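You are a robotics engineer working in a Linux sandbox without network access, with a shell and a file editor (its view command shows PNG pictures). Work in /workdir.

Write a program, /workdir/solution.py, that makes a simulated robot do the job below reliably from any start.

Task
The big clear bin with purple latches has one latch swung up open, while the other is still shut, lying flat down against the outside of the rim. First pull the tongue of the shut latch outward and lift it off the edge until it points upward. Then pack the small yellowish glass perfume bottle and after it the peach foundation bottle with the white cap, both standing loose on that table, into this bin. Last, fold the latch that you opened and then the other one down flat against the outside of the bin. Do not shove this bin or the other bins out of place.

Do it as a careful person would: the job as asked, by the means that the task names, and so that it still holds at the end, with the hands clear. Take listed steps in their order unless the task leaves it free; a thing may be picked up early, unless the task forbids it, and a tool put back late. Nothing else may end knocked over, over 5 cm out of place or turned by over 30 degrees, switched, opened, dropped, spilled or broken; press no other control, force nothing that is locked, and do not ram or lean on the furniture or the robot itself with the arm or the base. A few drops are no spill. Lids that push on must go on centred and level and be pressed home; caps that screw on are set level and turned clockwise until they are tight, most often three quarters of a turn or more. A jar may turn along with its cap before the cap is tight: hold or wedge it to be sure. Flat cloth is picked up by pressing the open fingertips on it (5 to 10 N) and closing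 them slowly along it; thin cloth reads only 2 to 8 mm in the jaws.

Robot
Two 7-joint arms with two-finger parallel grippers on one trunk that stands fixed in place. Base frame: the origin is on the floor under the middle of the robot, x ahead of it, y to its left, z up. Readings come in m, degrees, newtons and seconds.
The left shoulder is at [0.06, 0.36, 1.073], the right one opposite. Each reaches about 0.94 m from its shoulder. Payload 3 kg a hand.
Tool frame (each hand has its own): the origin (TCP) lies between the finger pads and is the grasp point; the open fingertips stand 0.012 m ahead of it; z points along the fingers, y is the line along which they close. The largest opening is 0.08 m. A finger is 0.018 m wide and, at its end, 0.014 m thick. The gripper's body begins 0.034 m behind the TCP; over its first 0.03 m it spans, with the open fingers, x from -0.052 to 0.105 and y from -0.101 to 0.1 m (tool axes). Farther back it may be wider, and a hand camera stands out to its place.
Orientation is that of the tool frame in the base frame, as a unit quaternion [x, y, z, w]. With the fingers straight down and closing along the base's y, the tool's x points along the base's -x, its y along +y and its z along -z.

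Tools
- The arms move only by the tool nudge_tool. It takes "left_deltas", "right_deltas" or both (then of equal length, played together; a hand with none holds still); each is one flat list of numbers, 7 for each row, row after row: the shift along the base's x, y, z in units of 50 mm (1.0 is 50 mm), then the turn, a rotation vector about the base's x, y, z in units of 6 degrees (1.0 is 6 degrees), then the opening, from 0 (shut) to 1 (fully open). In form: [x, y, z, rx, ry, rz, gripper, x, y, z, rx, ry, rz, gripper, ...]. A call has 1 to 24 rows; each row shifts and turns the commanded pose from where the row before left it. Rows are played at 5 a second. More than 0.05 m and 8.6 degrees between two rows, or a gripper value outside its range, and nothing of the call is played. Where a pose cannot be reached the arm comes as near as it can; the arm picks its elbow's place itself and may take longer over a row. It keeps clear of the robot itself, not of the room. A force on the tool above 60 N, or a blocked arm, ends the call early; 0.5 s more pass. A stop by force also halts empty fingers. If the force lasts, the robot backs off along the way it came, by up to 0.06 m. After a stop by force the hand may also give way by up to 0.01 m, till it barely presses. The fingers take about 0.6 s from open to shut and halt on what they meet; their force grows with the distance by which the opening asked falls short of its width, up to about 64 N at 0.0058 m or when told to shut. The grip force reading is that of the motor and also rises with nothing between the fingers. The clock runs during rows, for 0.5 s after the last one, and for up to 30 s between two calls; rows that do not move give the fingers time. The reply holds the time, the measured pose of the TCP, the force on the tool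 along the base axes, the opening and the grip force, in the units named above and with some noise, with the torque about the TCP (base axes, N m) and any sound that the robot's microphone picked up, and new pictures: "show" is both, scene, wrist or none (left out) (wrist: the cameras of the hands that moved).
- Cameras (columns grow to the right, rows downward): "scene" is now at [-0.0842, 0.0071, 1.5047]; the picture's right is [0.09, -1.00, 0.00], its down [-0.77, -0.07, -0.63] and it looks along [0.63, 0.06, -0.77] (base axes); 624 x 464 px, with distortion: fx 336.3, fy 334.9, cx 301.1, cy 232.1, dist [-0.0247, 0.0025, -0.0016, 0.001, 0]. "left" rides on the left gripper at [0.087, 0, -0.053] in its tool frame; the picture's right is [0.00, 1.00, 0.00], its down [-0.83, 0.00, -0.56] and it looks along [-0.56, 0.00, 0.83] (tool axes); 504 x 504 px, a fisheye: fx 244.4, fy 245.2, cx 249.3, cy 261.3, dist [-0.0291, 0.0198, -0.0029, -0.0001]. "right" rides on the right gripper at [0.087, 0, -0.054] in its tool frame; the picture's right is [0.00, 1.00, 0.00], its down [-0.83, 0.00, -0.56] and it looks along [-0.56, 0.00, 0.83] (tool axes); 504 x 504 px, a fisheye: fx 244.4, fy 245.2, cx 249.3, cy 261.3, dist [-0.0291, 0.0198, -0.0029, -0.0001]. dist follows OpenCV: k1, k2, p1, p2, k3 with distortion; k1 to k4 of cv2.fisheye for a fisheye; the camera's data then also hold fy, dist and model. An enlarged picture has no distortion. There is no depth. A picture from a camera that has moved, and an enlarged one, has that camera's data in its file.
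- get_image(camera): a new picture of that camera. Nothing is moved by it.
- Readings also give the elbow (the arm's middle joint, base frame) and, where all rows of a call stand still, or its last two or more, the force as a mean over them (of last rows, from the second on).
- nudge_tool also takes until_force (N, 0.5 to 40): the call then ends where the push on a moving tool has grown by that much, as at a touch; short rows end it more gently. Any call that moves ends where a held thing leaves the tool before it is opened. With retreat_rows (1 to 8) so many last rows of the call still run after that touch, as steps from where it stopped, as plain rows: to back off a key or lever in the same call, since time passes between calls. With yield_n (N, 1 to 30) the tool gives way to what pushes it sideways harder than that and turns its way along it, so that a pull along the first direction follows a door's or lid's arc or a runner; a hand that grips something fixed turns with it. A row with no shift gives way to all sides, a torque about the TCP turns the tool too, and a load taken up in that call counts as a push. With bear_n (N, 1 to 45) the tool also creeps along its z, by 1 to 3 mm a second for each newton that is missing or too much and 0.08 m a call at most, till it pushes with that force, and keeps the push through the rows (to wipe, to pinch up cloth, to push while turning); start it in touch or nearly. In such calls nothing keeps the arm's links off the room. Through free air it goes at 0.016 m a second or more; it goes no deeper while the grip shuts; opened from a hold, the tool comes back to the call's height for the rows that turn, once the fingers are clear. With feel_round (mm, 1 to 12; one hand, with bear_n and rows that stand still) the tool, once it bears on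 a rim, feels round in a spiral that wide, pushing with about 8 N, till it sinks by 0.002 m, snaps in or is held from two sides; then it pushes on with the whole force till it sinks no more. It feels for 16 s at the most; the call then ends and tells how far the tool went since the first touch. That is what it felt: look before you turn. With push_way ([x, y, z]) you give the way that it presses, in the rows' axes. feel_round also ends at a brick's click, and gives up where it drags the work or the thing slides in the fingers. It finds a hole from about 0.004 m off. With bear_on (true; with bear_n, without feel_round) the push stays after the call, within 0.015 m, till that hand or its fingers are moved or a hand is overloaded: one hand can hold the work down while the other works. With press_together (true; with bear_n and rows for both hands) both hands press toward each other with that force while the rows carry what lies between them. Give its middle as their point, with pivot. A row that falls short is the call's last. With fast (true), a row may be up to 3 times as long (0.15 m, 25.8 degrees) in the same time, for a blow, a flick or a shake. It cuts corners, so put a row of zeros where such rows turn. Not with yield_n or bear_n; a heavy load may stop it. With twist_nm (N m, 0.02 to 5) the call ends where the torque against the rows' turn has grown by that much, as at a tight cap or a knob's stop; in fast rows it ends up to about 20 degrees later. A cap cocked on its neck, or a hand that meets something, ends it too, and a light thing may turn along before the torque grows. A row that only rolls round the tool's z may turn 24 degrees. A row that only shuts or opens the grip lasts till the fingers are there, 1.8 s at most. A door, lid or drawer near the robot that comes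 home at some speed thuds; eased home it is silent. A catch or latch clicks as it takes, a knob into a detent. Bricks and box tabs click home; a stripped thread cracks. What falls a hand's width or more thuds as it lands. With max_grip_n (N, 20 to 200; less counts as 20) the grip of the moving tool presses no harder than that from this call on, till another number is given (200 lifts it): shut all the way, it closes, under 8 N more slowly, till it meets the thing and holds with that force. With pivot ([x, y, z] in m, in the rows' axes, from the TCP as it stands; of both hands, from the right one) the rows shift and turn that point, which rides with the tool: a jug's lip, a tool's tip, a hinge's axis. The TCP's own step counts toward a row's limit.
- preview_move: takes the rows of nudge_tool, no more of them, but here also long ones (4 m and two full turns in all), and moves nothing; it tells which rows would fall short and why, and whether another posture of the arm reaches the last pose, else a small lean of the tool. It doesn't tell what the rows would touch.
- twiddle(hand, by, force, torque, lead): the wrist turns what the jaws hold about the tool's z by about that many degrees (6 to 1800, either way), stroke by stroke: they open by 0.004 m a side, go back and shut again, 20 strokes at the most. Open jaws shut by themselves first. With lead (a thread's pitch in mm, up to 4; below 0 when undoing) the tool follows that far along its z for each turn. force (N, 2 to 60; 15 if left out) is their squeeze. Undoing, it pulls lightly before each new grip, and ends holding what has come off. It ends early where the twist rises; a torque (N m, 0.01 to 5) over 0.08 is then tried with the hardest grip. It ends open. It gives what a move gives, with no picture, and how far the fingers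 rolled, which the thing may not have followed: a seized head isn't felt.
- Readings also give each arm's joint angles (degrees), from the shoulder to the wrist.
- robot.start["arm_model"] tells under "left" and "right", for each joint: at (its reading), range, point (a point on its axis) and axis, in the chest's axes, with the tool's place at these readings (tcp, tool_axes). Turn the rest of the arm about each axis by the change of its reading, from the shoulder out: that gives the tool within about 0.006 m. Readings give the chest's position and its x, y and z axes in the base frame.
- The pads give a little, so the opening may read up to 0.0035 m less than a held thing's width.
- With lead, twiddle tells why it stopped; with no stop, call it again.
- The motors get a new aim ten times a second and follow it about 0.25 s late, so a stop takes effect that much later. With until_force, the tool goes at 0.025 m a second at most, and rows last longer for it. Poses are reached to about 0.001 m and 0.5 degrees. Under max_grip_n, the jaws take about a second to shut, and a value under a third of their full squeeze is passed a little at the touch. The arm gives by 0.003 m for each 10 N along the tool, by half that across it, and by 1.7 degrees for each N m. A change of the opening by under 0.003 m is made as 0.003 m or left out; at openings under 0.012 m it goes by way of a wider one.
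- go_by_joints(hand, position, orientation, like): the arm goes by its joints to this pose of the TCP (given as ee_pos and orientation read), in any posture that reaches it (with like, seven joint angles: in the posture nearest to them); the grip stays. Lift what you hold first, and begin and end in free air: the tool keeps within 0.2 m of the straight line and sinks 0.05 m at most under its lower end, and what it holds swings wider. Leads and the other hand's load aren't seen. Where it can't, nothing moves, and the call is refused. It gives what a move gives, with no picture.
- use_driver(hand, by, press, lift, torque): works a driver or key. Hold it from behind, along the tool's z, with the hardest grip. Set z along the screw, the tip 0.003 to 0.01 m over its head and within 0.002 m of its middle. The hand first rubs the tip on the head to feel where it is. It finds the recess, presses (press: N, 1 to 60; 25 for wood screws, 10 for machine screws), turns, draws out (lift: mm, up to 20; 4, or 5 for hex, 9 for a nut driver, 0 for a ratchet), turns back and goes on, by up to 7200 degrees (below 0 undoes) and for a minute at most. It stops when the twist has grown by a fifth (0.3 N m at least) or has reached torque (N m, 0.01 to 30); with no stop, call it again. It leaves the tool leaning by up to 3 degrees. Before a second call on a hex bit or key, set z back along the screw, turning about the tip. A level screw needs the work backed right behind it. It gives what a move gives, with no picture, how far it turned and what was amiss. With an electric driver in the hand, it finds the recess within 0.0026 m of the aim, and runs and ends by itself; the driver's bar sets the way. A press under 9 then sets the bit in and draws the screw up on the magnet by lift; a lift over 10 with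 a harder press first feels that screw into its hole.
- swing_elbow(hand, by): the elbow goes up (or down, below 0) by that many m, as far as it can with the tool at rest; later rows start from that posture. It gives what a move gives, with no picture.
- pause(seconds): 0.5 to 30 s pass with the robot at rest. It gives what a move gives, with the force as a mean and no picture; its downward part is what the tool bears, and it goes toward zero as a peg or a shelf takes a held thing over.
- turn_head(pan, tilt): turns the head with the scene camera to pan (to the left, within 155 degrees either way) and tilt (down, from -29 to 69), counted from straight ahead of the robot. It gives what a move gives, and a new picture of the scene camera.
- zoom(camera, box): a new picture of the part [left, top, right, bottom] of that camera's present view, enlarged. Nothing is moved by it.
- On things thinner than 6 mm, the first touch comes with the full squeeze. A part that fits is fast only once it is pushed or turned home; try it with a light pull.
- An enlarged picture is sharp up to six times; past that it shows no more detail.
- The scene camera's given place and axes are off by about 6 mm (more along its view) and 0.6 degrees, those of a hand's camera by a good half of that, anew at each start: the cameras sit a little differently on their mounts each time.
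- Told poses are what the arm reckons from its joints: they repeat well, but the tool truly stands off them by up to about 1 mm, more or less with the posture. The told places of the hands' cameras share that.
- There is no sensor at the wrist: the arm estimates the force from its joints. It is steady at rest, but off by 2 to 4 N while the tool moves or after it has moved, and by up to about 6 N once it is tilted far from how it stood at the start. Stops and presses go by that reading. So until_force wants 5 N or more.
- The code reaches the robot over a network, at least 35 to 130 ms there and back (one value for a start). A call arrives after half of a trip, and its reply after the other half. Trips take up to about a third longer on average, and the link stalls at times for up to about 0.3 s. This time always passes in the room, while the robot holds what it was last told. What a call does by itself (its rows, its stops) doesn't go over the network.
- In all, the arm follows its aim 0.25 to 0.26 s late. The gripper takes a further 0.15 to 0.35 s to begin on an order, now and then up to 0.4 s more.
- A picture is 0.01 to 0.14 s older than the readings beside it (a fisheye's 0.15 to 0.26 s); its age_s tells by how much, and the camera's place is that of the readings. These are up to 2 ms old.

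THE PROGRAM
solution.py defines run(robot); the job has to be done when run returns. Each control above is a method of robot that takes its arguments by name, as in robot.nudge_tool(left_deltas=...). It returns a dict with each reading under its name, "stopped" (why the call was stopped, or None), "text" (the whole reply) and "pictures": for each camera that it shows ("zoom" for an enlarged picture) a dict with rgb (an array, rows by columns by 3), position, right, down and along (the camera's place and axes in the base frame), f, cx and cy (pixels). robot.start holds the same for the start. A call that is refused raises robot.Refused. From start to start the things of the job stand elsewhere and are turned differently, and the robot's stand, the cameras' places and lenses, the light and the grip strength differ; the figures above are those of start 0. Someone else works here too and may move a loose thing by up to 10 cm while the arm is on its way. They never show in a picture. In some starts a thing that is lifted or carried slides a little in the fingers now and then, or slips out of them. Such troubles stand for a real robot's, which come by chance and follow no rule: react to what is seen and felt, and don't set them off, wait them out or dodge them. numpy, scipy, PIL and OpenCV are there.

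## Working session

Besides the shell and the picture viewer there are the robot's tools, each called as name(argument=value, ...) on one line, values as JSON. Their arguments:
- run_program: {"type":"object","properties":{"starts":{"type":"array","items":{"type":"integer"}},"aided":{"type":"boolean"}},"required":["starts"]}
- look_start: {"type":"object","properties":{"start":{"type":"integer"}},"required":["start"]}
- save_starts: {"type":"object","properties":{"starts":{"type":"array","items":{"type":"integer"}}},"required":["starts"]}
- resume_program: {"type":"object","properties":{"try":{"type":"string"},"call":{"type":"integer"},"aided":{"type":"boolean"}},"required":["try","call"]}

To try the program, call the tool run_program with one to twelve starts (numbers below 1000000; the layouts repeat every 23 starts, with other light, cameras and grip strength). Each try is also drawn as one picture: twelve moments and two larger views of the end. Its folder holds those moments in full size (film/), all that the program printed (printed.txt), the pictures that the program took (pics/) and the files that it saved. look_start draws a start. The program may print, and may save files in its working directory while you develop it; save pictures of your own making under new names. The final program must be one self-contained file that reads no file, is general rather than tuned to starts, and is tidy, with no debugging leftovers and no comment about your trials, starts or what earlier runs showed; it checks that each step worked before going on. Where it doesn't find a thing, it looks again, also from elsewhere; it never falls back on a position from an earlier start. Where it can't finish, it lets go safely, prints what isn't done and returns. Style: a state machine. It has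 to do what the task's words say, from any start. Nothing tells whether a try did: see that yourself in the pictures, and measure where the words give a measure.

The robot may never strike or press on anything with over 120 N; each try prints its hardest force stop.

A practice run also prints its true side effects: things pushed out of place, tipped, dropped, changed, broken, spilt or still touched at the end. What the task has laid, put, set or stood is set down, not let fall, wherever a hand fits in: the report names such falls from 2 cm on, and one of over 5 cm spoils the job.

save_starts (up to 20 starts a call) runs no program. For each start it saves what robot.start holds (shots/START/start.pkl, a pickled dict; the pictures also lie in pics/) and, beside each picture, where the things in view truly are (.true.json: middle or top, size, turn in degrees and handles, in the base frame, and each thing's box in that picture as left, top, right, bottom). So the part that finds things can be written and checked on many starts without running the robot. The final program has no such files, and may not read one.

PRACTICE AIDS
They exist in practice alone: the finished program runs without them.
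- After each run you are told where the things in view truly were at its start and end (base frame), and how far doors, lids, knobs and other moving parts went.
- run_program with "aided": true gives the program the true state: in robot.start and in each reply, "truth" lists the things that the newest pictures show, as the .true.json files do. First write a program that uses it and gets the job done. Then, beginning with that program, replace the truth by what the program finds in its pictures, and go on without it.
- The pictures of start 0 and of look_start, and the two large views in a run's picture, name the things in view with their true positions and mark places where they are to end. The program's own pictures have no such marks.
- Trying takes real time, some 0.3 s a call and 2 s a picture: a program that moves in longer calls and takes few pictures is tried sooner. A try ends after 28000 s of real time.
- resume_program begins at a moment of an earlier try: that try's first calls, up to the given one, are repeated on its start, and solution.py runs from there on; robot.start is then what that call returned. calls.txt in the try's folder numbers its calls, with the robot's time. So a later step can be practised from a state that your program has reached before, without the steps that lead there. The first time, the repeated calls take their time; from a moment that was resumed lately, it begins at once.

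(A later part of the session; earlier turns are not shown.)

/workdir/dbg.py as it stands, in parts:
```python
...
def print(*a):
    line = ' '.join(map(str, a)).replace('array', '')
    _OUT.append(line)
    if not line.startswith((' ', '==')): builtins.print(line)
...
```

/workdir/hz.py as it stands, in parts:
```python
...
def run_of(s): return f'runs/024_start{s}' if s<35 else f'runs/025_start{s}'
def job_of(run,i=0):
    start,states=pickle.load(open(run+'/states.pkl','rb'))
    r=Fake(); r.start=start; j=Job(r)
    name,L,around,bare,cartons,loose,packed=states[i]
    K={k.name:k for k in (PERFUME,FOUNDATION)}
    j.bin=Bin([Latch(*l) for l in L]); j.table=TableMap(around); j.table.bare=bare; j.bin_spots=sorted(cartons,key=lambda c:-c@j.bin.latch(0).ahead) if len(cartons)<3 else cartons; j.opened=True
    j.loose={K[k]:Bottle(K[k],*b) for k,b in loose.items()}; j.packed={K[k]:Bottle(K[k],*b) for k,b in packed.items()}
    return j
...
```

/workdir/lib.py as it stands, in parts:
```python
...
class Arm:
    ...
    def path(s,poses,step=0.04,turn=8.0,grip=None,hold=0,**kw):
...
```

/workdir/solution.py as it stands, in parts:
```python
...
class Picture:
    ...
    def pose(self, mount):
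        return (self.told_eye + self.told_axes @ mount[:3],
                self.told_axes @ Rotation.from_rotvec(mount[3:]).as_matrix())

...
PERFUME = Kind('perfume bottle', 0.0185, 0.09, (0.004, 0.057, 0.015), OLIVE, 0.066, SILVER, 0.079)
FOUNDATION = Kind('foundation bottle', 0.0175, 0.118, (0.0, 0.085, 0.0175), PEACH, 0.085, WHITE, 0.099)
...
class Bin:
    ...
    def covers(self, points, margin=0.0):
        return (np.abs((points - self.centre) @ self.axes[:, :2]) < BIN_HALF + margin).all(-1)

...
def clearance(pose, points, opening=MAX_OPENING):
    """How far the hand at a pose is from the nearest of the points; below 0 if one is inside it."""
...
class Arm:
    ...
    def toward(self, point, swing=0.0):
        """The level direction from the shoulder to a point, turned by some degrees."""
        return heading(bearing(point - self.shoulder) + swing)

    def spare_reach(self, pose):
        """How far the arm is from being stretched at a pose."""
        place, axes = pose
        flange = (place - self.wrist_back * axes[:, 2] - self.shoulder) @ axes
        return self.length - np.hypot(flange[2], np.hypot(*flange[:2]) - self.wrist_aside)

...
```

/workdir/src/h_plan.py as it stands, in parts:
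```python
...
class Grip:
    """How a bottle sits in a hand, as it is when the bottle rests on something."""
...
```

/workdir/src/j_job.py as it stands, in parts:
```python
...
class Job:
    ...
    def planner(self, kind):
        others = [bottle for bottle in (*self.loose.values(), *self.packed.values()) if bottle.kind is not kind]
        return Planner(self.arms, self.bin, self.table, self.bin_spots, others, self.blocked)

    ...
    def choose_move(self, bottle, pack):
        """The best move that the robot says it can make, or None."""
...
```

```bash
cd /workdir && cat src/d_table.py src/e_bin.py
```

```text
# ---------------------------------------------------------------- finding the bottles and free places

# Colours: ranges of log(red / green), log(blue / green) and log(green), against the table's.
TABLE_COLOUR = (-0.04, 0.04), (-0.08, 0.06), (-0.5, 0.3)
OLIVE = (-0.03, 0.18), (-0.6, -0.25), (0.0, 0.85)
LIT_OLIVE = (-0.03, 0.18), (-0.6, -0.22), (0.5, 1.45)
PEACH = (0.17, 0.42), (-0.25, -0.01), (0.2, 1.3)
LIT_PEACH = (0.14, 0.44), (-0.25, -0.01), (0.6, 1.55)
WHITE = (-0.14, 0.08), (-0.07, 0.22), (0.9, 3.0)
SILVER = (-0.09, 0.1), (-0.08, 0.2), (0.45, 3.0)
COLOUR_SLACK = 0.08, 0.08, 0.2


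@dataclass(frozen=True)
class Kind:
    """What a bottle looks like. Heights count from its base."""
    name: str
    radius: float
    height: float
    band: tuple          # the coloured part: from, to, radius
    colours: tuple       # of that part: lying, when it faces the light, and standing
    cap_from: float
    cap_colour: tuple
    grips: tuple         # where to hold it: safely, and at a pinch


PERFUME = Kind('perfume bottle', 0.0185, 0.09, (0.004, 0.057, 0.015), (LIT_OLIVE, OLIVE), 0.066, SILVER, (0.065, 0.085))
FOUNDATION = Kind('foundation bottle', 0.0175, 0.118, (0.0, 0.085, 0.0175), (LIT_PEACH, PEACH), 0.085, WHITE, (0.097, 0.112))


@dataclass
class Bottle:
    kind: Kind
    base: np.ndarray
    axis: np.ndarray

    @property
    def standing(self):
        return self.axis[2] > 0.5

    @property
    def middle(self):
        return self.base + self.axis * self.kind.height / 2


class TableView:
    """A picture whose colours are judged against the dark table's; `points` lie mostly on bare table."""

    def __init__(self, picture, points):
        self.picture = picture
        self.sample = picture.sample
        self.usable = picture.unobstructed()
        tints = picture.tints(restore_highlights=True)
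        points = points[self.sample(self.usable, points) > 0.99]
        seen = np.column_stack([self.sample(tints[..., i], points) for i in range(3)])
        if len(seen) < 30:
            seen = tints[self.usable > 0]
        dark = np.sort(seen[:, 2])[len(seen) // 5]
        self.tints = tints - np.median(seen[np.abs(seen[:, 2] - dark) < 0.25], axis=0)
        self.layers = {}

    def match(self, colour, points):
        """How well the picture shows a colour at the points, from 0 to 1."""
        if colour not in self.layers:
            low, high = np.transpose(colour)
            fits = np.minimum(self.tints - low, high - self.tints) / COLOUR_SLACK + 1
            self.layers[colour] = np.clip(fits, 0, 1).min(2) * self.usable
        return self.sample(self.layers[colour], points)


def grid(centre, half, step):
    steps = np.arange(-round(half / step), round(half / step) + 1) * step
    return centre + np.stack(np.broadcast_arrays(steps[:, None], steps, 0), -1)


def bottle_evidence(view, kind, bases, axes, on_table):
    """For each trial place of a bottle: how well a view bears it out, and how much that view can tell."""
    low, high, radius = kind.band
    upright = bool(axes[0, 2] > 0.5)
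    sight = view.picture.eye - (bases + axes * (low + high) / 2)
    distance = np.linalg.norm(sight, axis=1)
    blur = 0.001 + 0.006 * np.median(distance)
    side = np.cross(axes, unit(sight)) + 1e-9
    slant = np.linalg.norm(side, axis=1)
    frame = np.stack([axes, unit(side), np.cross(unit(side), axes)], 1)
    stretch = 1 / np.maximum(slant, 0.25)[:, None]
    slope = (unit(sight) * axes).sum(1)[:, None] * stretch

    def share(colour, part, fractions, offsets):
        """Mean match over points along a part of the bottle's outline, at offsets from its middle line."""
        fractions, offsets = np.reshape(fractions, (-1, 1, 1)), np.array(offsets)
        depth = np.sqrt(np.maximum(radius ** 2 - offsets ** 2, 0))
        first = low + np.minimum(2 * depth * slope, 0)
        last = np.clip(high + 2 * depth * slope, high, kind.cap_from)
        margin = blur * stretch
        start, stop = {'band': (first + margin, last - margin),
                       'past': (first - margin, last + margin),
                       'cap': (kind.cap_from, kind.height),
                       'top': (kind.height, kind.height)}[part]
        if part == 'top':
            depth = depth * (1 - 2 * fractions)
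        local = np.stack(np.broadcast_arrays(start + fractions * (stop - start), offsets, depth), -1)
        return view.match(colour, bases[:, None] + local @ frame).mean((0, 2))

    along = np.linspace(0, 1, 6)
    middle = (-radius / 2, 0, radius / 2)
    flanks = [sign * (radius + blur + np.array([0, 0.006])) for sign in (-1, 1)]
    colour = kind.colours[upright]
    inside = share(colour, 'band', along, (0.0025 - radius, *middle, radius - 0.0025))
    beside = np.maximum(*(share(colour, 'band', along, flank) for flank in flanks))
    past = share(colour, 'past', (0, 1), middle)
    cap = share(kind.cap_colour, 'top' if upright else 'cap', (0.2, 0.5, 0.8), middle)
    score = (inside - 0.8 * beside - 0.35 * past) * (0.55 + 0.45 * cap)
    if on_table:
        bare = np.maximum(*(share(TABLE_COLOUR, 'band', along[:3], 1.4 * flank) for flank in flanks))
        score *= 0.4 + 0.6 * bare
    ends = bases[:, None] + np.array([[low], [high]]) * axes[:, None]
    weight = view.sample(view.usable, ends).min(1) * np.clip(2.5 * slant - 0.4, 0, 1) / distance
    return score, weight


def bottle_scores(views, kind, bases, axes, on_table=True):
    scores, weights = np.swapaxes([bottle_evidence(view, kind, bases, axes, on_table) for view in views], 0, 1)
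    return (scores * weights).sum(0) / (weights.sum(0) + 0.3)


def find_bottle(views, kind, places, on_table=True, standing=(True, False)):
    """The bottle of a kind, standing or lying at one of the places, and how sure that is (up to 1)."""
    low, high, _ = kind.band
    middle = (low + high) / 2

    def poses(trials, upright):
        """Bases and axes for rows of x, y and bearing."""
        feet = np.column_stack([trials[:, :2], np.full(len(trials), places[0, 2])])
        if upright:
            return feet, np.tile(UP, (len(trials), 1))
        axes = heading(trials[:, 2])
        return feet + kind.radius * UP - middle * axes, axes

    def best(trials, upright):
        scores = bottle_scores(views, kind, *poses(trials, upright), on_table)
        return trials[np.argmax(scores)], scores.max()

    found, sure = None, 0.0
    for upright in standing:
        middles = places + (middle if upright else kind.radius) * UP
        likely = sum(view.match(kind.colours[upright], middles) for view in views)
        if on_table:
            ring = middles[:, None] + 0.035 * heading(np.arange(0, 360, 45))
            near = likely > 0.3
            likely[near] *= 0.2 + sum(view.match(TABLE_COLOUR, ring[near]).mean(1) for view in views)
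        picked = places[np.argsort(-likely)[:1500 if upright else 300]]
        bearings = [0] if upright else range(0, 360, 15)
        trial, score = best(np.array([(*place[:2], b) for place in picked for b in bearings]), upright)
        for step in (0.002, 0.0007):
            shifts = grid(np.zeros(3), 3 * step, step).reshape(-1, 3)
            spins = [0] if upright else np.arange(-3, 4) * step * 1500
            trial, score = best(np.vstack([trial + shifts + spin * UP for spin in spins]), upright)
        if score > sure + (0 if upright else 0.05):
            (base,), (axis,) = poses(trial[None], upright)
            found, sure = Bottle(kind, base, axis), score
    return found, sure


class TableMap:
    """Where the table has been seen to be bare."""

    CELL = 0.01

    def __init__(self, around):
        self.around = around
        self.cells = grid(around, 1.0, self.CELL)
        self.bare = np.zeros(self.cells.shape[:2], np.uint8)

    def view(self, picture):
        known = self.cells[self.room() > 0.03]
        return TableView(picture, known if len(known) > 100 else grid(self.around, 0.25, self.CELL).reshape(-1, 3))

    def add(self, view):
        bare = (view.match(TABLE_COLOUR, self.cells) > 0.6).astype(np.uint8)
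        self.bare |= cv2.morphologyEx(bare, cv2.MORPH_OPEN, np.ones((4, 4)))

    def at(self, layer, points):
        """Values of a layer of this map under the points (..., 3)."""
        index = np.round((points - self.cells[0, 0])[..., :2] / self.CELL).astype(int).clip(0, len(layer) - 1)
        return layer[index[..., 0], index[..., 1]]

    def clutter(self):
        """Cells that belong to anything wider than a bottle, or lie off the table."""
        wide = cv2.morphologyEx(1 - self.bare, cv2.MORPH_OPEN, np.ones((7, 7)))
        return 1 - max(blobs(wide == 0, 100), key=np.sum, default=wide == 0).astype(np.uint8)

    def room(self):
        """For each cell, how far the bare table extends around it; below 0, how far off the bare table is."""
        clutter = self.clutter()
        inside, outside = (cv2.distanceTransform(mask, cv2.DIST_L2, 5) for mask in (1 - clutter, clutter))
        return (inside - outside) * self.CELL

    def obstacles(self):
        """Points in the bins that border on the bare table, which are wider at the top.

        What has no table between itself and the robot is not a bin, but the air before the table's edge.
        """
        room = self.room()
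        inward = -unit(level(self.cells))
        air = ~np.any([self.at(room, self.cells + far * inward) > 0 for far in np.arange(0, 0.3, 0.02)], axis=0)
        apart = cv2.distanceTransform(((room > 0) | air).astype(np.uint8), cv2.DIST_L2, 5) * self.CELL
        return np.vstack([self.cells[(apart <= share * CLUTTER_FLARE) & (room > -0.07)] + share * CLUTTER_HEIGHT * UP
                          for share in np.linspace(0.2, 1, 5)])


def find_cartons(pictures, centre, axes):
    """Level places to stand a bottle on, the best first: the tops of the flat pale cartons in the bin.

    The far carton comes first, being harder to get at. Of a carton's ends, only that toward the wall counts:
    the other may overhang what the carton lies on.
    """
    step = 0.002
    u, v = (np.arange(0.01 - half, half - 0.01, step) for half in BIN_HALF)
    floor = centre + u[:, None, None] * axes[:, 0] + v[:, None] * axes[:, 1]

    def paleness(picture, height):
        green = picture.sample(picture.rgb[..., 1], floor + height * UP)
        usual, bright = np.percentile(green, [50, 93])
        return np.clip(2.5 * (green - usual) / (bright - usual + 1) - 0.75, 0, 1)

    heights = np.arange(0.01, 0.075, 0.003)
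    stacks = [np.array([paleness(picture, height) for picture in pictures]) for height in heights]
    index = np.argmax([stack.min(0).sum() / (stack.max(0).sum() + 1) for stack in stacks])
    pale = stacks[index].min(0).astype(np.float32)

    offsets = grid(np.zeros(3), 0.08, step)
    bearings = np.arange(0, 180, 3)
    fits = []
    for degrees in bearings:
        beyond = (np.abs(offsets @ turn(UP, degrees))[..., :2] - CARTON_HALF).max(2)
        face, edge, surround = beyond < 0, (beyond < 0) & (beyond > -0.008), (beyond > 0) & (beyond < 0.008)
        kernel = 0.5 * face / face.sum() + 0.5 * edge / edge.sum() - 0.7 * surround / surround.sum()
        fits.append(cv2.filter2D(pale, -1, kernel, borderType=cv2.BORDER_CONSTANT))
    fits, middles, ends = np.array(fits), [], []
    while fits.max() > 0.55:
        k, i, j = np.unravel_index(np.argmax(fits), fits.shape)
        middle, carton_axes = floor[i, j] + heights[index] * UP, axes @ turn(UP, bearings[k])
        middles.append(middle)
        ends.append(middle + 0.04 * carton_axes[:, 0] * np.sign((middle - centre) @ carton_axes[:, 0]))
        fits[:, (np.abs((floor - middle) @ carton_axes[:, :2]) < 1.8 * CARTON_HALF).all(2)] = 0
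    ahead = axes[:, 0] * np.sign(axes[:, 0] @ centre)
    return sorted(middles, key=lambda spot: -spot @ ahead) + ends


# ---------------------------------------------------------------- room for the hand

class Bin:
    """The big bin, placed by its latches: first the one that was shut, then the other."""

    def __init__(self, latches):
        self.latches = list(latches)

    @property
    def centre(self):
        """The middle of its floor, on the table."""
        return (self.latches[0].hinge + self.latches[1].hinge) / 2 - HINGE_HEIGHT * UP

    @property
    def axes(self):
        along = unit(level(self.latches[1].hinge - self.latches[0].hinge))
        return np.column_stack([np.cross(along, UP), along, UP])

    def latch(self, index):
        """A latch, lined up with the bin's length."""
        return replace(self.latches[index], out=self.axes[:, 1] * (1 if index else -1))

    def covers(self, points, margin=0.0):
        return (np.abs((points - self.centre) @ self.axes[:, :2]) < BIN_HALF + margin).all(-1)

    def obstacles(self):
        """Points on the walls, outside and inside, and on the latches."""
        square = np.linspace(-1, 1, 40)
        outline = np.array([(s, t)[::order] for s in square for t in (-1, 1) for order in (1, -1)])
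        rings = [np.column_stack([outline * (BIN_HALF - inset), np.full(len(outline), RIM_HEIGHT - depth)])
                 for depth in np.arange(0, 0.17, 0.02) for inset in (0, RIM_WIDTH + 0.06 * depth)]
        tongues = [latch.tongue(radius) + along * latch.ahead for latch in self.latches
                   for radius in (0, TONGUE_LENGTH) for along in np.linspace(-1, 1, 10) * LATCH_HALF_WIDTH]
        return np.vstack([self.centre + np.vstack(rings) @ self.axes.T, tongues])


def bottle_obstacles(bottle):
    frame = np.linalg.svd(bottle.axis[None])[2]
    ring = bottle.kind.radius * heading(np.arange(0, 360, 45))[:, :2] @ frame[1:]
    return np.vstack([bottle.base + height * bottle.axis + ring for height in np.linspace(0, bottle.kind.height, 8)])


def hand_boxes():
    """The hand, opened for a bottle, as boxes in the tool's axes: from and to along x, y and z."""
    gap = BOTTLE_OPENING / 2
    boxes = [(-0.025, 0.025, -0.102, 0.102, -0.11, -0.034),     # body
             (-0.052, 0.105, -0.035, 0.035, -0.085, -0.046),    # camera and its counterweight
             (-0.05, 0.05, -0.095, 0.095, -0.15, -0.107),       # flange
             (-0.11, 0.11, -0.11, 0.11, -0.28, -0.148)]         # wrist
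    for sign in (-1, 1):
        boxes += [(-0.01, 0.01, *sorted([sign * gap, sign * (gap + 0.015)]), -0.01, FINGERTIP),
                  (-0.012, 0.012, *sorted([sign * gap, sign * (gap + 0.03)]), -0.034, -0.01)]
    return np.reshape(boxes, (-1, 3, 2))


def clearance(pose, points):
    """How far the hand at a pose is from the nearest of the points; below 0 if one is inside it."""
    place, axes = pose
    local, boxes = (points - place) @ axes, hand_boxes()
    local = local[((local > boxes.min((0, 2)) - 0.03) & (local < boxes.max((0, 2)) + 0.03)).all(1)]
    beyond = np.abs(local[:, None] - boxes.mean(2)) - np.ptp(boxes, axis=2) / 2
    distances = np.linalg.norm(np.maximum(beyond, 0), axis=2) + np.minimum(beyond.max(2), 0)
    return distances.min(initial=0.03)
```

```bash
cd /workdir && cat dbg.py hz.py t_plan.py collect.py ed.py only_latch.py d_log.py; ls runs | tail -40
```

```text
# ---- development tracing
import pickle, time as _time
np.set_printoptions(precision=3, suppress=True, linewidth=200)
_LOG = []; _STATES = []
def _trace():
    def wrap(name):
        f = getattr(Job, name)
        def g(self, *a, **k):
            print('==', name, 't=%.0f' % max(m.reply['t'] for m in self.arms))
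            if name in ('pick', 'set_aside', 'stow'):
                _STATES.append((name, [(l.hinge, l.out, l.angle) for l in self.bin.latches], self.table.around, self.table.bare.copy(), self.bin_spots,
                                {k.name: (b.base, b.axis) for k, b in self.loose.items()}, {k.name: (b.base, b.axis) for k, b in self.packed.items()}))
            return f(self, *a, **k)
        setattr(Job, name, g)
    for s in State:
        if hasattr(Job, s.name.lower()): wrap(s.name.lower())
    fb = find_bottle
    def find_bottle_(views, kind, places, on_table=True, standing=(True, False)):
        b, sure = fb(views, kind, places, on_table, standing)
        print('   find', kind.name[:4], len(views), None if b is None else (int(b.standing), b.middle), '%.2f' % sure, [((b.middle - t['centre']) * 1000).round(0) for t in views[-1].picture.data[0]['truth'] if kind.name in t['name'] and b is not None])
        _LOG.append(('find', kind.name, [v.picture.data for v in views], places[[0, -1]], on_table, None if b is None else (b.base, b.axis), sure, views[0].known))
        return b, sure
    globals()['find_bottle'] = find_bottle_
    pi = Picture.__init__
    def pinit(self, data, mount=np.zeros(6)):
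        pi(self, data, mount); self.data = ({k: v for k, v in data.items() if k != 'rgb'}, mount, cv2.imencode('.png', data['rgb'])[1])
    Picture.__init__ = pinit
    ti = TableView.__init__
    def tinit(self, picture, points):
        ti(self, picture, points); self.known = points[::3].astype(np.float32)
    TableView.__init__ = tinit
    def look_(self):
        r = self.robot.get_image(camera=self.side); data = dict(r['pictures'][self.side])
        data['truth'] = [t for t in r.get('truth', []) if 'bottle' in t['name'] or 'latch' in t['name'] or 'cream' in t['name']]
        data['pose'] = self.pose
        return Picture(data) if self.mount is None else Picture(data, self.mount)
    Arm.look = look_
    ml = measure_latch
    def ml_(pictures, *a):
        L, m = ml(pictures, *a); print('   latch', len(pictures), L.hinge, '%.1f' % L.angle, [(((L.hinge - t['pivot']) * 1000).round(1), t['now']) for t in pictures[-1].data[0]['truth'] if 'pivot' in t and np.linalg.norm(L.hinge - t['pivot']) < 0.1]); return L, m
    globals()['measure_latch'] = ml_
    fc = find_cartons
    def fc_(*a):
        r = fc(*a); print('   cartons', r); return r
    globals()['find_cartons'] = fc_
    fo = Arm.follow
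    def fo_(self, poses, **k):
        r = fo(self, poses, **k)
        if not r or 'max_grip_n' in k or k.get('until_force',99)<11 or k.get('swing')==1 or 'ound' in self.reply['text']:
            t = self.reply['text']
            print('   ', self.side, r, self.pose[0], 'to', poses[-1][0], 'lean %.0f' % np.degrees(np.arccos(np.clip(-self.pose[1][2, 2], -1, 1))), 'w %.1f' % (self.width * 1000), np.array(self.reply[self.side + '_force']), 'tq %.2f g %.0f' % (np.linalg.norm(self.reply[self.side + '_ft_torque']), self.reply[self.side + '_grip_force']), str(self.reply['stopped']).replace('the force on the tool changed by as much as was asked', 'touch')[:130], t[t.find('ound') - 1:][:50].split('\n')[0] if 'ound' in t else '')
        return r
    Arm.follow = fo_
    cf = Arm.can_follow
    def cf_(self, poses):
        r = cf(self, poses)
        if not r: print('    cannot', self.side, poses[-1][0], [round(self.spare_reach(p), 3) for p in poses])
        return r
    Arm.can_follow = cf_
_trace()
import builtins
_OUT = []
def print(*a):
    line = ' '.join(map(str, a)).replace('array', '')
    _OUT.append(line)
    if not line.startswith((' ', '==')): builtins.print(line)
def run(robot):
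    try: Job(robot).run()
    finally:
        pickle.dump(({k: v if k != 'pictures' else {c: {'position': p['position']} for c, p in v.items()} for k, v in robot.start.items()}, _STATES), open('states.pkl', 'wb')); pickle.dump(_LOG, open('log.pkl', 'wb')); open('trace.txt', 'w').write('\n'.join(_OUT) + '\n')
from dev import *
from mont import mont
exec(source())
class Fake:
    Refused=type('Refused',(Exception,),{})
    def preview_move(self,**k): return {'text':''}
def run_of(s): return f'runs/024_start{s}' if s<35 else f'runs/025_start{s}'
def job_of(run,i=0):
    start,states=pickle.load(open(run+'/states.pkl','rb'))
    r=Fake(); r.start=start; j=Job(r)
    name,L,around,bare,cartons,loose,packed=states[i]
    K={k.name:k for k in (PERFUME,FOUNDATION)}
    j.bin=Bin([Latch(*l) for l in L]); j.table=TableMap(around); j.table.bare=bare; j.bin_spots=sorted(cartons,key=lambda c:-c@j.bin.latch(0).ahead) if len(cartons)<3 else cartons; j.opened=True
    j.loose={K[k]:Bottle(K[k],*b) for k,b in loose.items()}; j.packed={K[k]:Bottle(K[k],*b) for k,b in packed.items()}
    return j
def map_image(j,x0=0.35,x1=1.05,y0=-0.6,y1=0.3,k=500,mask=None):
    xs=np.arange(x1,x0,-1/k); ys=np.arange(y1,y0,-1/k)
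    c=j.table.cells[0,0]; I=np.clip(np.round((xs-c[0])/j.table.CELL).astype(int),0,len(j.table.bare)-1); J=np.clip(np.round((ys-c[1])/j.table.CELL).astype(int),0,len(j.table.bare)-1)
    col=np.zeros(j.table.bare.shape+(3,),np.uint8); col[:]=(0,160,160); col[j.table.bare>0]=(70,70,70); col[(j.table.clutter() if mask is None else mask)>0]=(60,60,200)
    im=np.ascontiguousarray(col[I][:,J])
    px=lambda p:(int((y1-p[1])*k),int((x1-p[0])*k))
    for b in list(j.loose.values())+list(j.packed.values()): cv2.line(im,px(b.base),px(b.base+b.axis*b.kind.height),(0,255,0) if b.kind is PERFUME else (200,200,255),int(0.036*k))
    cv2.polylines(im,[np.array([px(j.bin.centre+j.bin.axes[:,:2]@(BIN_HALF*s)) for s in [(1,1),(1,-1),(-1,-1),(-1,1)]])],True,(255,255,0),1)
    return im,px
if __name__=='__main__':
    S=list(map(int,sys.argv[1:]))
    mont([map_image(job_of(run_of(s),1))[0] for s in S],'v/a.png',3,1.0,S)
from hz import *
import multiprocessing as mp
def describe(j,m,way):
    g=m.grip; tilt=np.degrees(np.arcsin(m.grasp[1][2,1])); P=j.planner(g.kind); r=P.room(g.arm,m.grasp)
    return '%s%s a%.0f l%d r%.0f s%.0f g%.0f/%.0f h%.0f>%s'%(g.arm.side[0].upper(),'_^_'[g.points+1] if g.points else '',g.along*1000,g.lean,tilt,g.arm.swing_of(m.grasp),r[0]*1000,r[1]*1000,1000*(way[1][0][2]-j.bin.centre[2]),'bin%d'%np.argmin([np.linalg.norm(m.result.base-s) for s in j.bin_spots]) if j.bin.covers(m.result.middle) else '%.0f'%(1000*((m.result.middle-j.bin.latch(0).hinge)@j.bin.latch(0).out)))
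def play(j):
    out=[]
    for _ in range(9):
        if not j.to_pack(): return True,out
        k=j.to_pack()[0]; m=j.choose_move(j.loose[k],True)
        if m is None and k is PERFUME and np.linalg.norm(j.loose[k].middle-j.loose[FOUNDATION].middle)<0.15: k=FOUNDATION; m=j.choose_move(j.loose[k],False); out.append('OTHER')
        if m is None: return False,out+['FAIL '+k.name]
        out.append(describe(j,m,j.planner(k).carry(m.grip,m.grasp,m.target)))
        if j.bin.covers(m.result.middle): j.packed[k]=m.result; del j.loose[k]
        else: j.loose[k]=m.result
    return False,out
Job.use=lambda self,arm:arm
def one(s):
    j=job_of(run_of(s),1 if s<35 and s!=28 else 0); t=time.time(); ok,out=play(j); return '%d %.1fs '%(s-23,time.time()-t)+' | '.join(out)
if __name__=='__main__':
    with mp.Pool(2) as P: print('\n'.join(P.map(one,range(23,46))))

# ---- development: views of standing and lying bottles
def _collect(self):
    rng = np.random.default_rng(int(self.robot.start['left_ee_pos'][0] * 1e4))
    self.find_bin(); self.bin.latches[0].angle = 180; self.opened = True
    self.find_cartons(); self.survey_table()
    for kind in (PERFUME, FOUNDATION):
        try:
            self.to_pack = lambda: [kind]
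            self.pick()
            arm = self.hold.arm
            b = self.hold.bottle
            room = self.table.room(); ways = heading(np.arange(0, 360, 20.0))
            ij = np.round((b.base + 0.09 * ways - self.table.cells[0, 0]) / 0.01).astype(int)
            r = np.minimum(room[ij[:, 0], ij[:, 1]], 0.07) + 0.01 * rng.random(len(ways))
            for k in np.argsort(-r):
                pose = swung(arm.shifted(-0.008 * UP), b.base + 0.012 * UP, np.cross(UP, ways[k]), 27)
                if arm.can_follow([pose]): break
            arm.follow([pose], step=0.01, swing=4, until_force=12)
            arm.jaws(0.08); self.hold = None
            arm.follow([arm.drawn_in(arm.shifted(0.08 * UP))], step=0.02)
        except Trouble as t: print(t)
    del self.to_pack
    self.robot.pause(seconds=3)
    try:
        latch = self.bin.latch(0); target = latch.at(0.27, -HINGE_HEIGHT)
        arm = self.best_arm((target + 0.2 * latch.out, hand_down(latch.ahead)))
        views = self.look_at(arm, target, 0.55, 36, (-30, 0, 30))
        places = grid(self.table.around, 0.9, 0.005).reshape(-1, 3); places = places[~self.bin.covers(places, -0.01)]
        for kind in (PERFUME, FOUNDATION): find_bottle(views, kind, places)
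        for kind in (PERFUME, FOUNDATION):
            for t in [t for v in views for t in v.picture.data[0]['truth'] if kind.name in t['name']][:1]:
                c = level(t['centre'])
                vs = self.look_at(arm, c + self.over_table(0.04) * UP, 0.31, 38, (-35, 0, 35))
                find_bottle(vs, kind, grid(c + self.over_table(0) * UP, 0.15, 0.005).reshape(-1, 3))
    except Trouble as t: print(t)
Job.run = _collect
def sub(path, old, new, count=1):
    path = path if '/' in path or path in ('dbg.py',) else [f for f in __import__('glob').glob('/workdir/src/*.py') if f.split('/')[-1][0] == path][0]
    s = open(path).read()
    assert s.count(old) >= 1, ('missing', old[:60])
    assert count is None or s.count(old) == count, ('count', s.count(old), old[:60])
    open(path, 'w').write(s.replace(old, new))
def between(path, start, end, new):
    path = [f for f in __import__('glob').glob('/workdir/src/*.py') if f.split('/')[-1][0] == path][0]
    s = open(path).read(); i = s.index(start); j = len(s) if end is None else s.index(end, i)
    open(path, 'w').write(s[:i] + new + s[j:])
Job.to_pack = lambda self: []
from dev import *
from mont import mont
exec(source('abcde'))
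def entries(run):
    return pickle.load(open(f'runs/{run}/log.pkl','rb'))
def pic(d):
    data,mount,png=d; return Picture({**data,'rgb':cv2.imdecode(png,1)},mount)
def kind_of(e): return PERFUME if 'perf' in e[1] else FOUNDATION
def draw(p,kind,base,axis,col=(0,255,0),im=None):
    if im is None: im=np.ascontiguousarray(p.rgb[...,::-1].astype(np.uint8))
    fr=np.linalg.svd(axis[None])[2]; ring=heading(np.arange(0,360,20))[:,:2]@fr[1:]
    for lo,hi,r in [kind.band,(kind.cap_from,kind.height,0.016)]:
        px=p.project(np.vstack([base+lo*axis+r*ring,base+hi*axis+r*ring]))
        cv2.polylines(im,[cv2.convexHull((px*8).astype(np.int32))],True,col,1,cv2.LINE_AA,3)
    return im
if __name__=='__main__':
    E=entries(sys.argv[1]); ims=[];labs=[]
    if len(sys.argv)==2:
        for i,e in enumerate(E): print(i,e[1],len(e[2]),e[4],round(e[6],2))
        sys.exit()
    for i in map(int,sys.argv[2:]):
        e=E[i]
        for d in e[2]:
            p=pic(d); ims.append((draw(p,kind_of(e),*e[5]) if e[5] else p.rgb[...,::-1].astype(np.uint8))[:430].copy()); labs.append(f'{i} {e[6]:.2f}')
    mont(ims,'v/a.png',3,1.0 if len(ims)<=6 else 0.8,labs)
018_start2
018_start3
018_start4
019_start4
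020_start2
020_start4
021_start4
022_start2
022_start4
023_start10
023_start11
023_start13
023_start2
023_start4
023_start6
023_start8
023_start9
024_start23
024_start24
024_start25
024_start26
024_start27
024_start28
024_start29
024_start30
024_start31
024_start32
024_start33
024_start34
025_start35
025_start36
025_start37
025_start38
025_start39
025_start40
025_start41
025_start42
025_start43
025_start44
025_start45
```

View /workdir/start0/pics/000_scene.png

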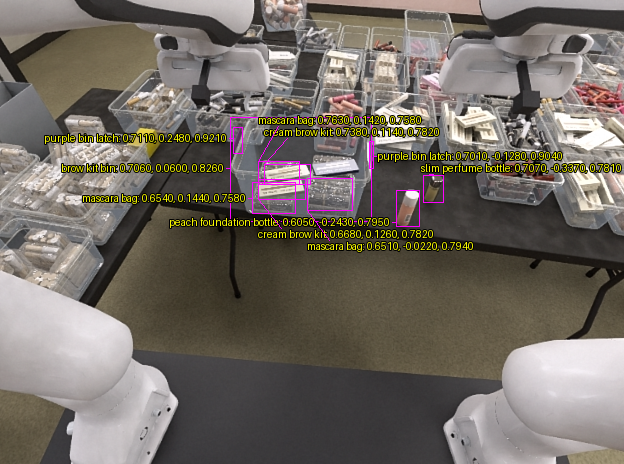

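```bash
cd /workdir && export OMP_NUM_THREADS=1 && cat src/*.py dbg.py > solution.py && python t_plan.py && cat > /tmp/t1.py <<'EOF'
import sys; sys.path.insert(0,'/workdir')
from t_plan import *
for s in (30,41,23):
    j=job_of(run_of(s),1 if s<35 and s!=28 else 0)
    while PERFUME not in j.packed:
        m=j.choose_move(j.loose[PERFUME],True)
        if j.bin.covers(m.result.middle): j.packed[PERFUME]=m.result; del j.loose[PERFUME]
        else: j.loose[PERFUME]=m.result
    print(s, j.bin.centre, [np.round((x-j.bin.centre)@j.bin.axes,3) for x in j.bin_spots], j.packed[PERFUME].base)
    P=j.planner(FOUNDATION); arm=j.arms[0]
    for spot in P.bin_spots:
        for lean in (0,12,24):
            g=Grip(arm,FOUNDATION,0.097,lean,0)
            print(np.round(spot,3),lean,[(sw,int(1000*arm.spare_reach(g.pose(spot,arm.toward(spot,sw)))),int(1000*clearance(g.pose(spot,arm.toward(spot,sw)),P.known))) for sw in range(-105,106,15)])
EOF
python /tmp/t1.py
```

```text
0 0.9s R a65 l12 r0 s0 g30/30 h320>bin0 | R a97 l0 r0 s0 g17/30 h320>bin1
1 1.3s L a65 l24 r0 s105 g16/30 h300>bin0 | R a97 l0 r0 s0 g30/30 h147>111 | L a97 l0 r0 s90 g21/30 h340>bin1
2 0.9s R a65 l0 r0 s-45 g30/11 h300>bin0 | R a97 l0 r0 s0 g30/30 h340>bin1
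3 1.3s L a65 l12 r-0 s0 g30/17 h320>bin0 | R a97 l0 r0 s0 g30/30 h146>113 | L a97 l0 r0 s90 g26/30 h340>bin1
4 1.1s L a65 l12 r-0 s0 g30/30 h320>bin0 | R a97 l0 r0 s-30 g30/13 h146>116 | L a97 l0 r0 s-15 g13/30 h340>bin1
5 1.4s R a65 l0 r0 s-75 g21/28 h140>130 | L a65 l0 r0 s30 g22/30 h320>bin0 | R a97 l12 r0 s0 g30/30 h146>130 | L a97 l0 r0 s0 g23/30 h340>bin1
6 1.0s L a65 l12 r-0 s0 g30/30 h320>bin0 | L a97 l0 r0 s0 g30/30 h320>bin1
7 16.4s L a65 l0 r0 s0 g30/30 h320>bin0 | FAIL foundation bottle
8 1.5s R a65 l0 r0 s0 g30/30 h120>87 | L a65 l0 r12 s105 g9/30 h320>bin0 | L a97 l0 r12 s-30 g30/30 h340>bin1
9 1.5s R a65 l12 r-0 s-60 g30/12 h220>90 | L a65 l0 r0 s105 g14/30 h320>bin0 | L a97 l0 r0 s0 g30/30 h340>bin1
10 1.1s L a65 l24 r0 s0 g14/30 h320>bin0 | R a97 l0 r0 s0 g30/30 h147>115 | L a97 l0 r0 s90 g18/30 h340>bin1
11 1.7s R a65 l0 r0 s0 g30/23 h120>76 | L a65 l0 r0 s105 g5/30 h320>bin0 | R a97 l0 r0 s0 g30/30 h148>115 | L a97 l0 r0 s-15 g15/30 h340>bin1
12 1.7s R a65 l0 r0 s0 g30/30 h120>96 | L a65 l0 r0 s105 g14/30 h320>bin0 | R a97 l0 r0 s-30 g30/13 h147>76 | L a97 l0 r0 s105 g19/30 h340>bin1
13 1.0s L a65 l0 r0 s105 g14/30 h320>bin0 | L a97 l0 r0 s0 g30/30 h320>bin1
14 1.8s R a65 l24 r-0 s0 g30/11 h240>132 | L a65 l0 r0 s30 g23/30 h320>bin0 | R a97 l0 r0 s0 g30/30 h147>112 | L a97 l0 r0 s90 g20/30 h340>bin1
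15 1.8s R a65 l0 r0 s0 g30/30 h120>88 | L a65 l0 r0 s105 g13/30 h320>bin0 | R a97 l0 r0 s0 g30/13 h147>88 | L a97 l0 r0 s105 g17/30 h340>bin1
16 1.2s R a65 l0 r0 s-15 g21/30 h120>109 | L a65 l0 r0 s90 g13/30 h320>bin0 | L a97 l0 r0 s0 g30/30 h320>bin1
17 3.3s L_ a25 l20 r0 s68 g18/30 h100>228 | R a65 l45 r-0 s192 g30/30 h107>153 | L a65 l0 r0 s0 g16/30 h320>bin0 | R a97 l0 r0 s0 g30/30 h147>112 | L a97 l0 r0 s90 g30/30 h340>bin1
18 16.5s R a85 l0 r0 s0 g30/-11 h260>151 | L a65 l0 r0 s0 g17/30 h320>bin0 | FAIL foundation bottle
19 1.4s R a65 l0 r0 s0 g30/30 h120>125 | L a65 l0 r0 s0 g15/30 h320>bin0 | R a97 l12 r0 s0 g30/30 h147>102 | L a97 l0 r0 s90 g19/30 h340>bin1
20 1.8s R a65 l12 r-0 s-90 g22/15 h240>73 | L a65 l12 r0 s105 g20/30 h320>bin0 | R a97 l0 r0 s0 g30/30 h147>73 | L a97 l0 r0 s105 g10/30 h340>bin1
21 1.5s R a65 l0 r0 s-30 g16/14 h120>167 | L a65 l0 r0 s0 g22/30 h320>bin0 | R a97 l0 r0 s0 g30/30 h147>167 | L a97 l0 r0 s0 g30/30 h340>bin1
22 1.1s L a65 l12 r-0 s0 g16/30 h320>bin0 | R a97 l0 r0 s0 g30/24 h147>108 | L a97 l0 r0 s-15 g19/30 h320>bin1
30 [0.67 0.36 0.74] [array([0.03, 0.06, 0.05]), array([-0.04,  0.07,  0.05])] [0.7  0.41 0.79]
[0.62 0.42 0.79] 0 [(-105, 241, 3), (-90, 241, 3), (-75, 241, 3), (-60, 241, 3), (-45, 241, 3), (-30, 241, 4), (-15, 241, 3), (0, 241, 3), (15, 241, 3), (30, 241, 3), (45, 241, 3), (60, 241, 3), (75, 241, 3), (90, 241, 3), (105, 241, 3)]
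[0.62 0.42 0.79] 12 [(-105, 228, -6), (-90, 239, -6), (-75, 250, -6), (-60, 261, -6), (-45, 270, -6), (-30, 277, -6), (-15, 281, -4), (0, 282, -2), (15, 281, -4), (30, 277, -6), (45, 270, -6), (60, 261, -6), (75, 250, -2), (90, 239, -1), (105, 228, -2)]
[0.62 0.42 0.79] 24 [(-105, 212, -14), (-90, 235, -14), (-75, 257, -14), (-60, 277, -12), (-45, 294, -18), (-30, 306, -19), (-15, 314, -19), (0, 316, -17), (15, 314, -19), (30, 306, -19), (45, 294, -18), (60, 277, -11), (75, 257, -5), (90, 235, -7), (105, 212, -7)]
41 [0.72 0.29 0.75] [array([0.03, 0.05, 0.05]), array([-0.04,  0.07,  0.05])] [0.75 0.34 0.8 ]
[0.67 0.35 0.8 ] 0 [(-105, 193, 3), (-90, 193, 3), (-75, 193, 3), (-60, 193, 3), (-45, 193, 3), (-30, 193, 3), (-15, 193, 3), (0, 193, 4), (15, 193, 3), (30, 193, 3), (45, 193, 3), (60, 193, 3), (75, 193, 3), (90, 193, 3), (105, 193, 3)]
[0.67 0.35 0.8 ] 12 [(-105, 180, -6), (-90, 192, -6), (-75, 203, -6), (-60, 213, -6), (-45, 222, -6), (-30, 229, -6), (-15, 233, -4), (0, 235, -2), (15, 233, -4), (30, 229, -5), (45, 222, -6), (60, 213, -6), (75, 203, -2), (90, 192, -2), (105, 180, -1)]
[0.67 0.35 0.8 ] 24 [(-105, 165, -13), (-90, 188, -13), (-75, 210, -13), (-60, 230, -12), (-45, 247, -18), (-30, 259, -18), (-15, 267, -19), (0, 270, -17), (15, 267, -19), (30, 259, -19), (45, 247, -18), (60, 230, -14), (75, 210, -6), (90, 188, -5), (105, 165, -6)]
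23 [0.71 0.06 0.74] [array([0.03, 0.06, 0.06]), array([-0.04,  0.07,  0.06])] [0.74 0.12 0.79]
[0.67 0.13 0.79] 0 [(-105, 157, 9), (-90, 157, 6), (-75, 157, 7), (-60, 157, 9), (-45, 157, 9), (-30, 157, 9), (-15, 157, 9), (0, 157, 9), (15, 157, 9), (30, 157, 9), (45, 157, 9), (60, 157, 9), (75, 157, 9), (90, 157, 6), (105, 157, 7)]
[0.67 0.13 0.79] 12 [(-105, 145, -1), (-90, 156, -1), (-75, 167, -1), (-60, 178, -1), (-45, 187, -1), (-30, 194, -1), (-15, 198, -1), (0, 199, 0), (15, 198, 3), (30, 194, 2), (45, 187, 0), (60, 178, -1), (75, 167, 0), (90, 156, 1), (105, 145, 3)]
[0.67 0.13 0.79] 24 [(-105, 130, -11), (-90, 152, -17), (-75, 174, -18), (-60, 195, -18), (-45, 211, -15), (-30, 224, -17), (-15, 231, -18), (0, 234, -15), (15, 231, -12), (30, 224, -13), (45, 211, -17), (60, 195, -19), (75, 174, -18), (90, 152, -2), (105, 130, -1)]
```

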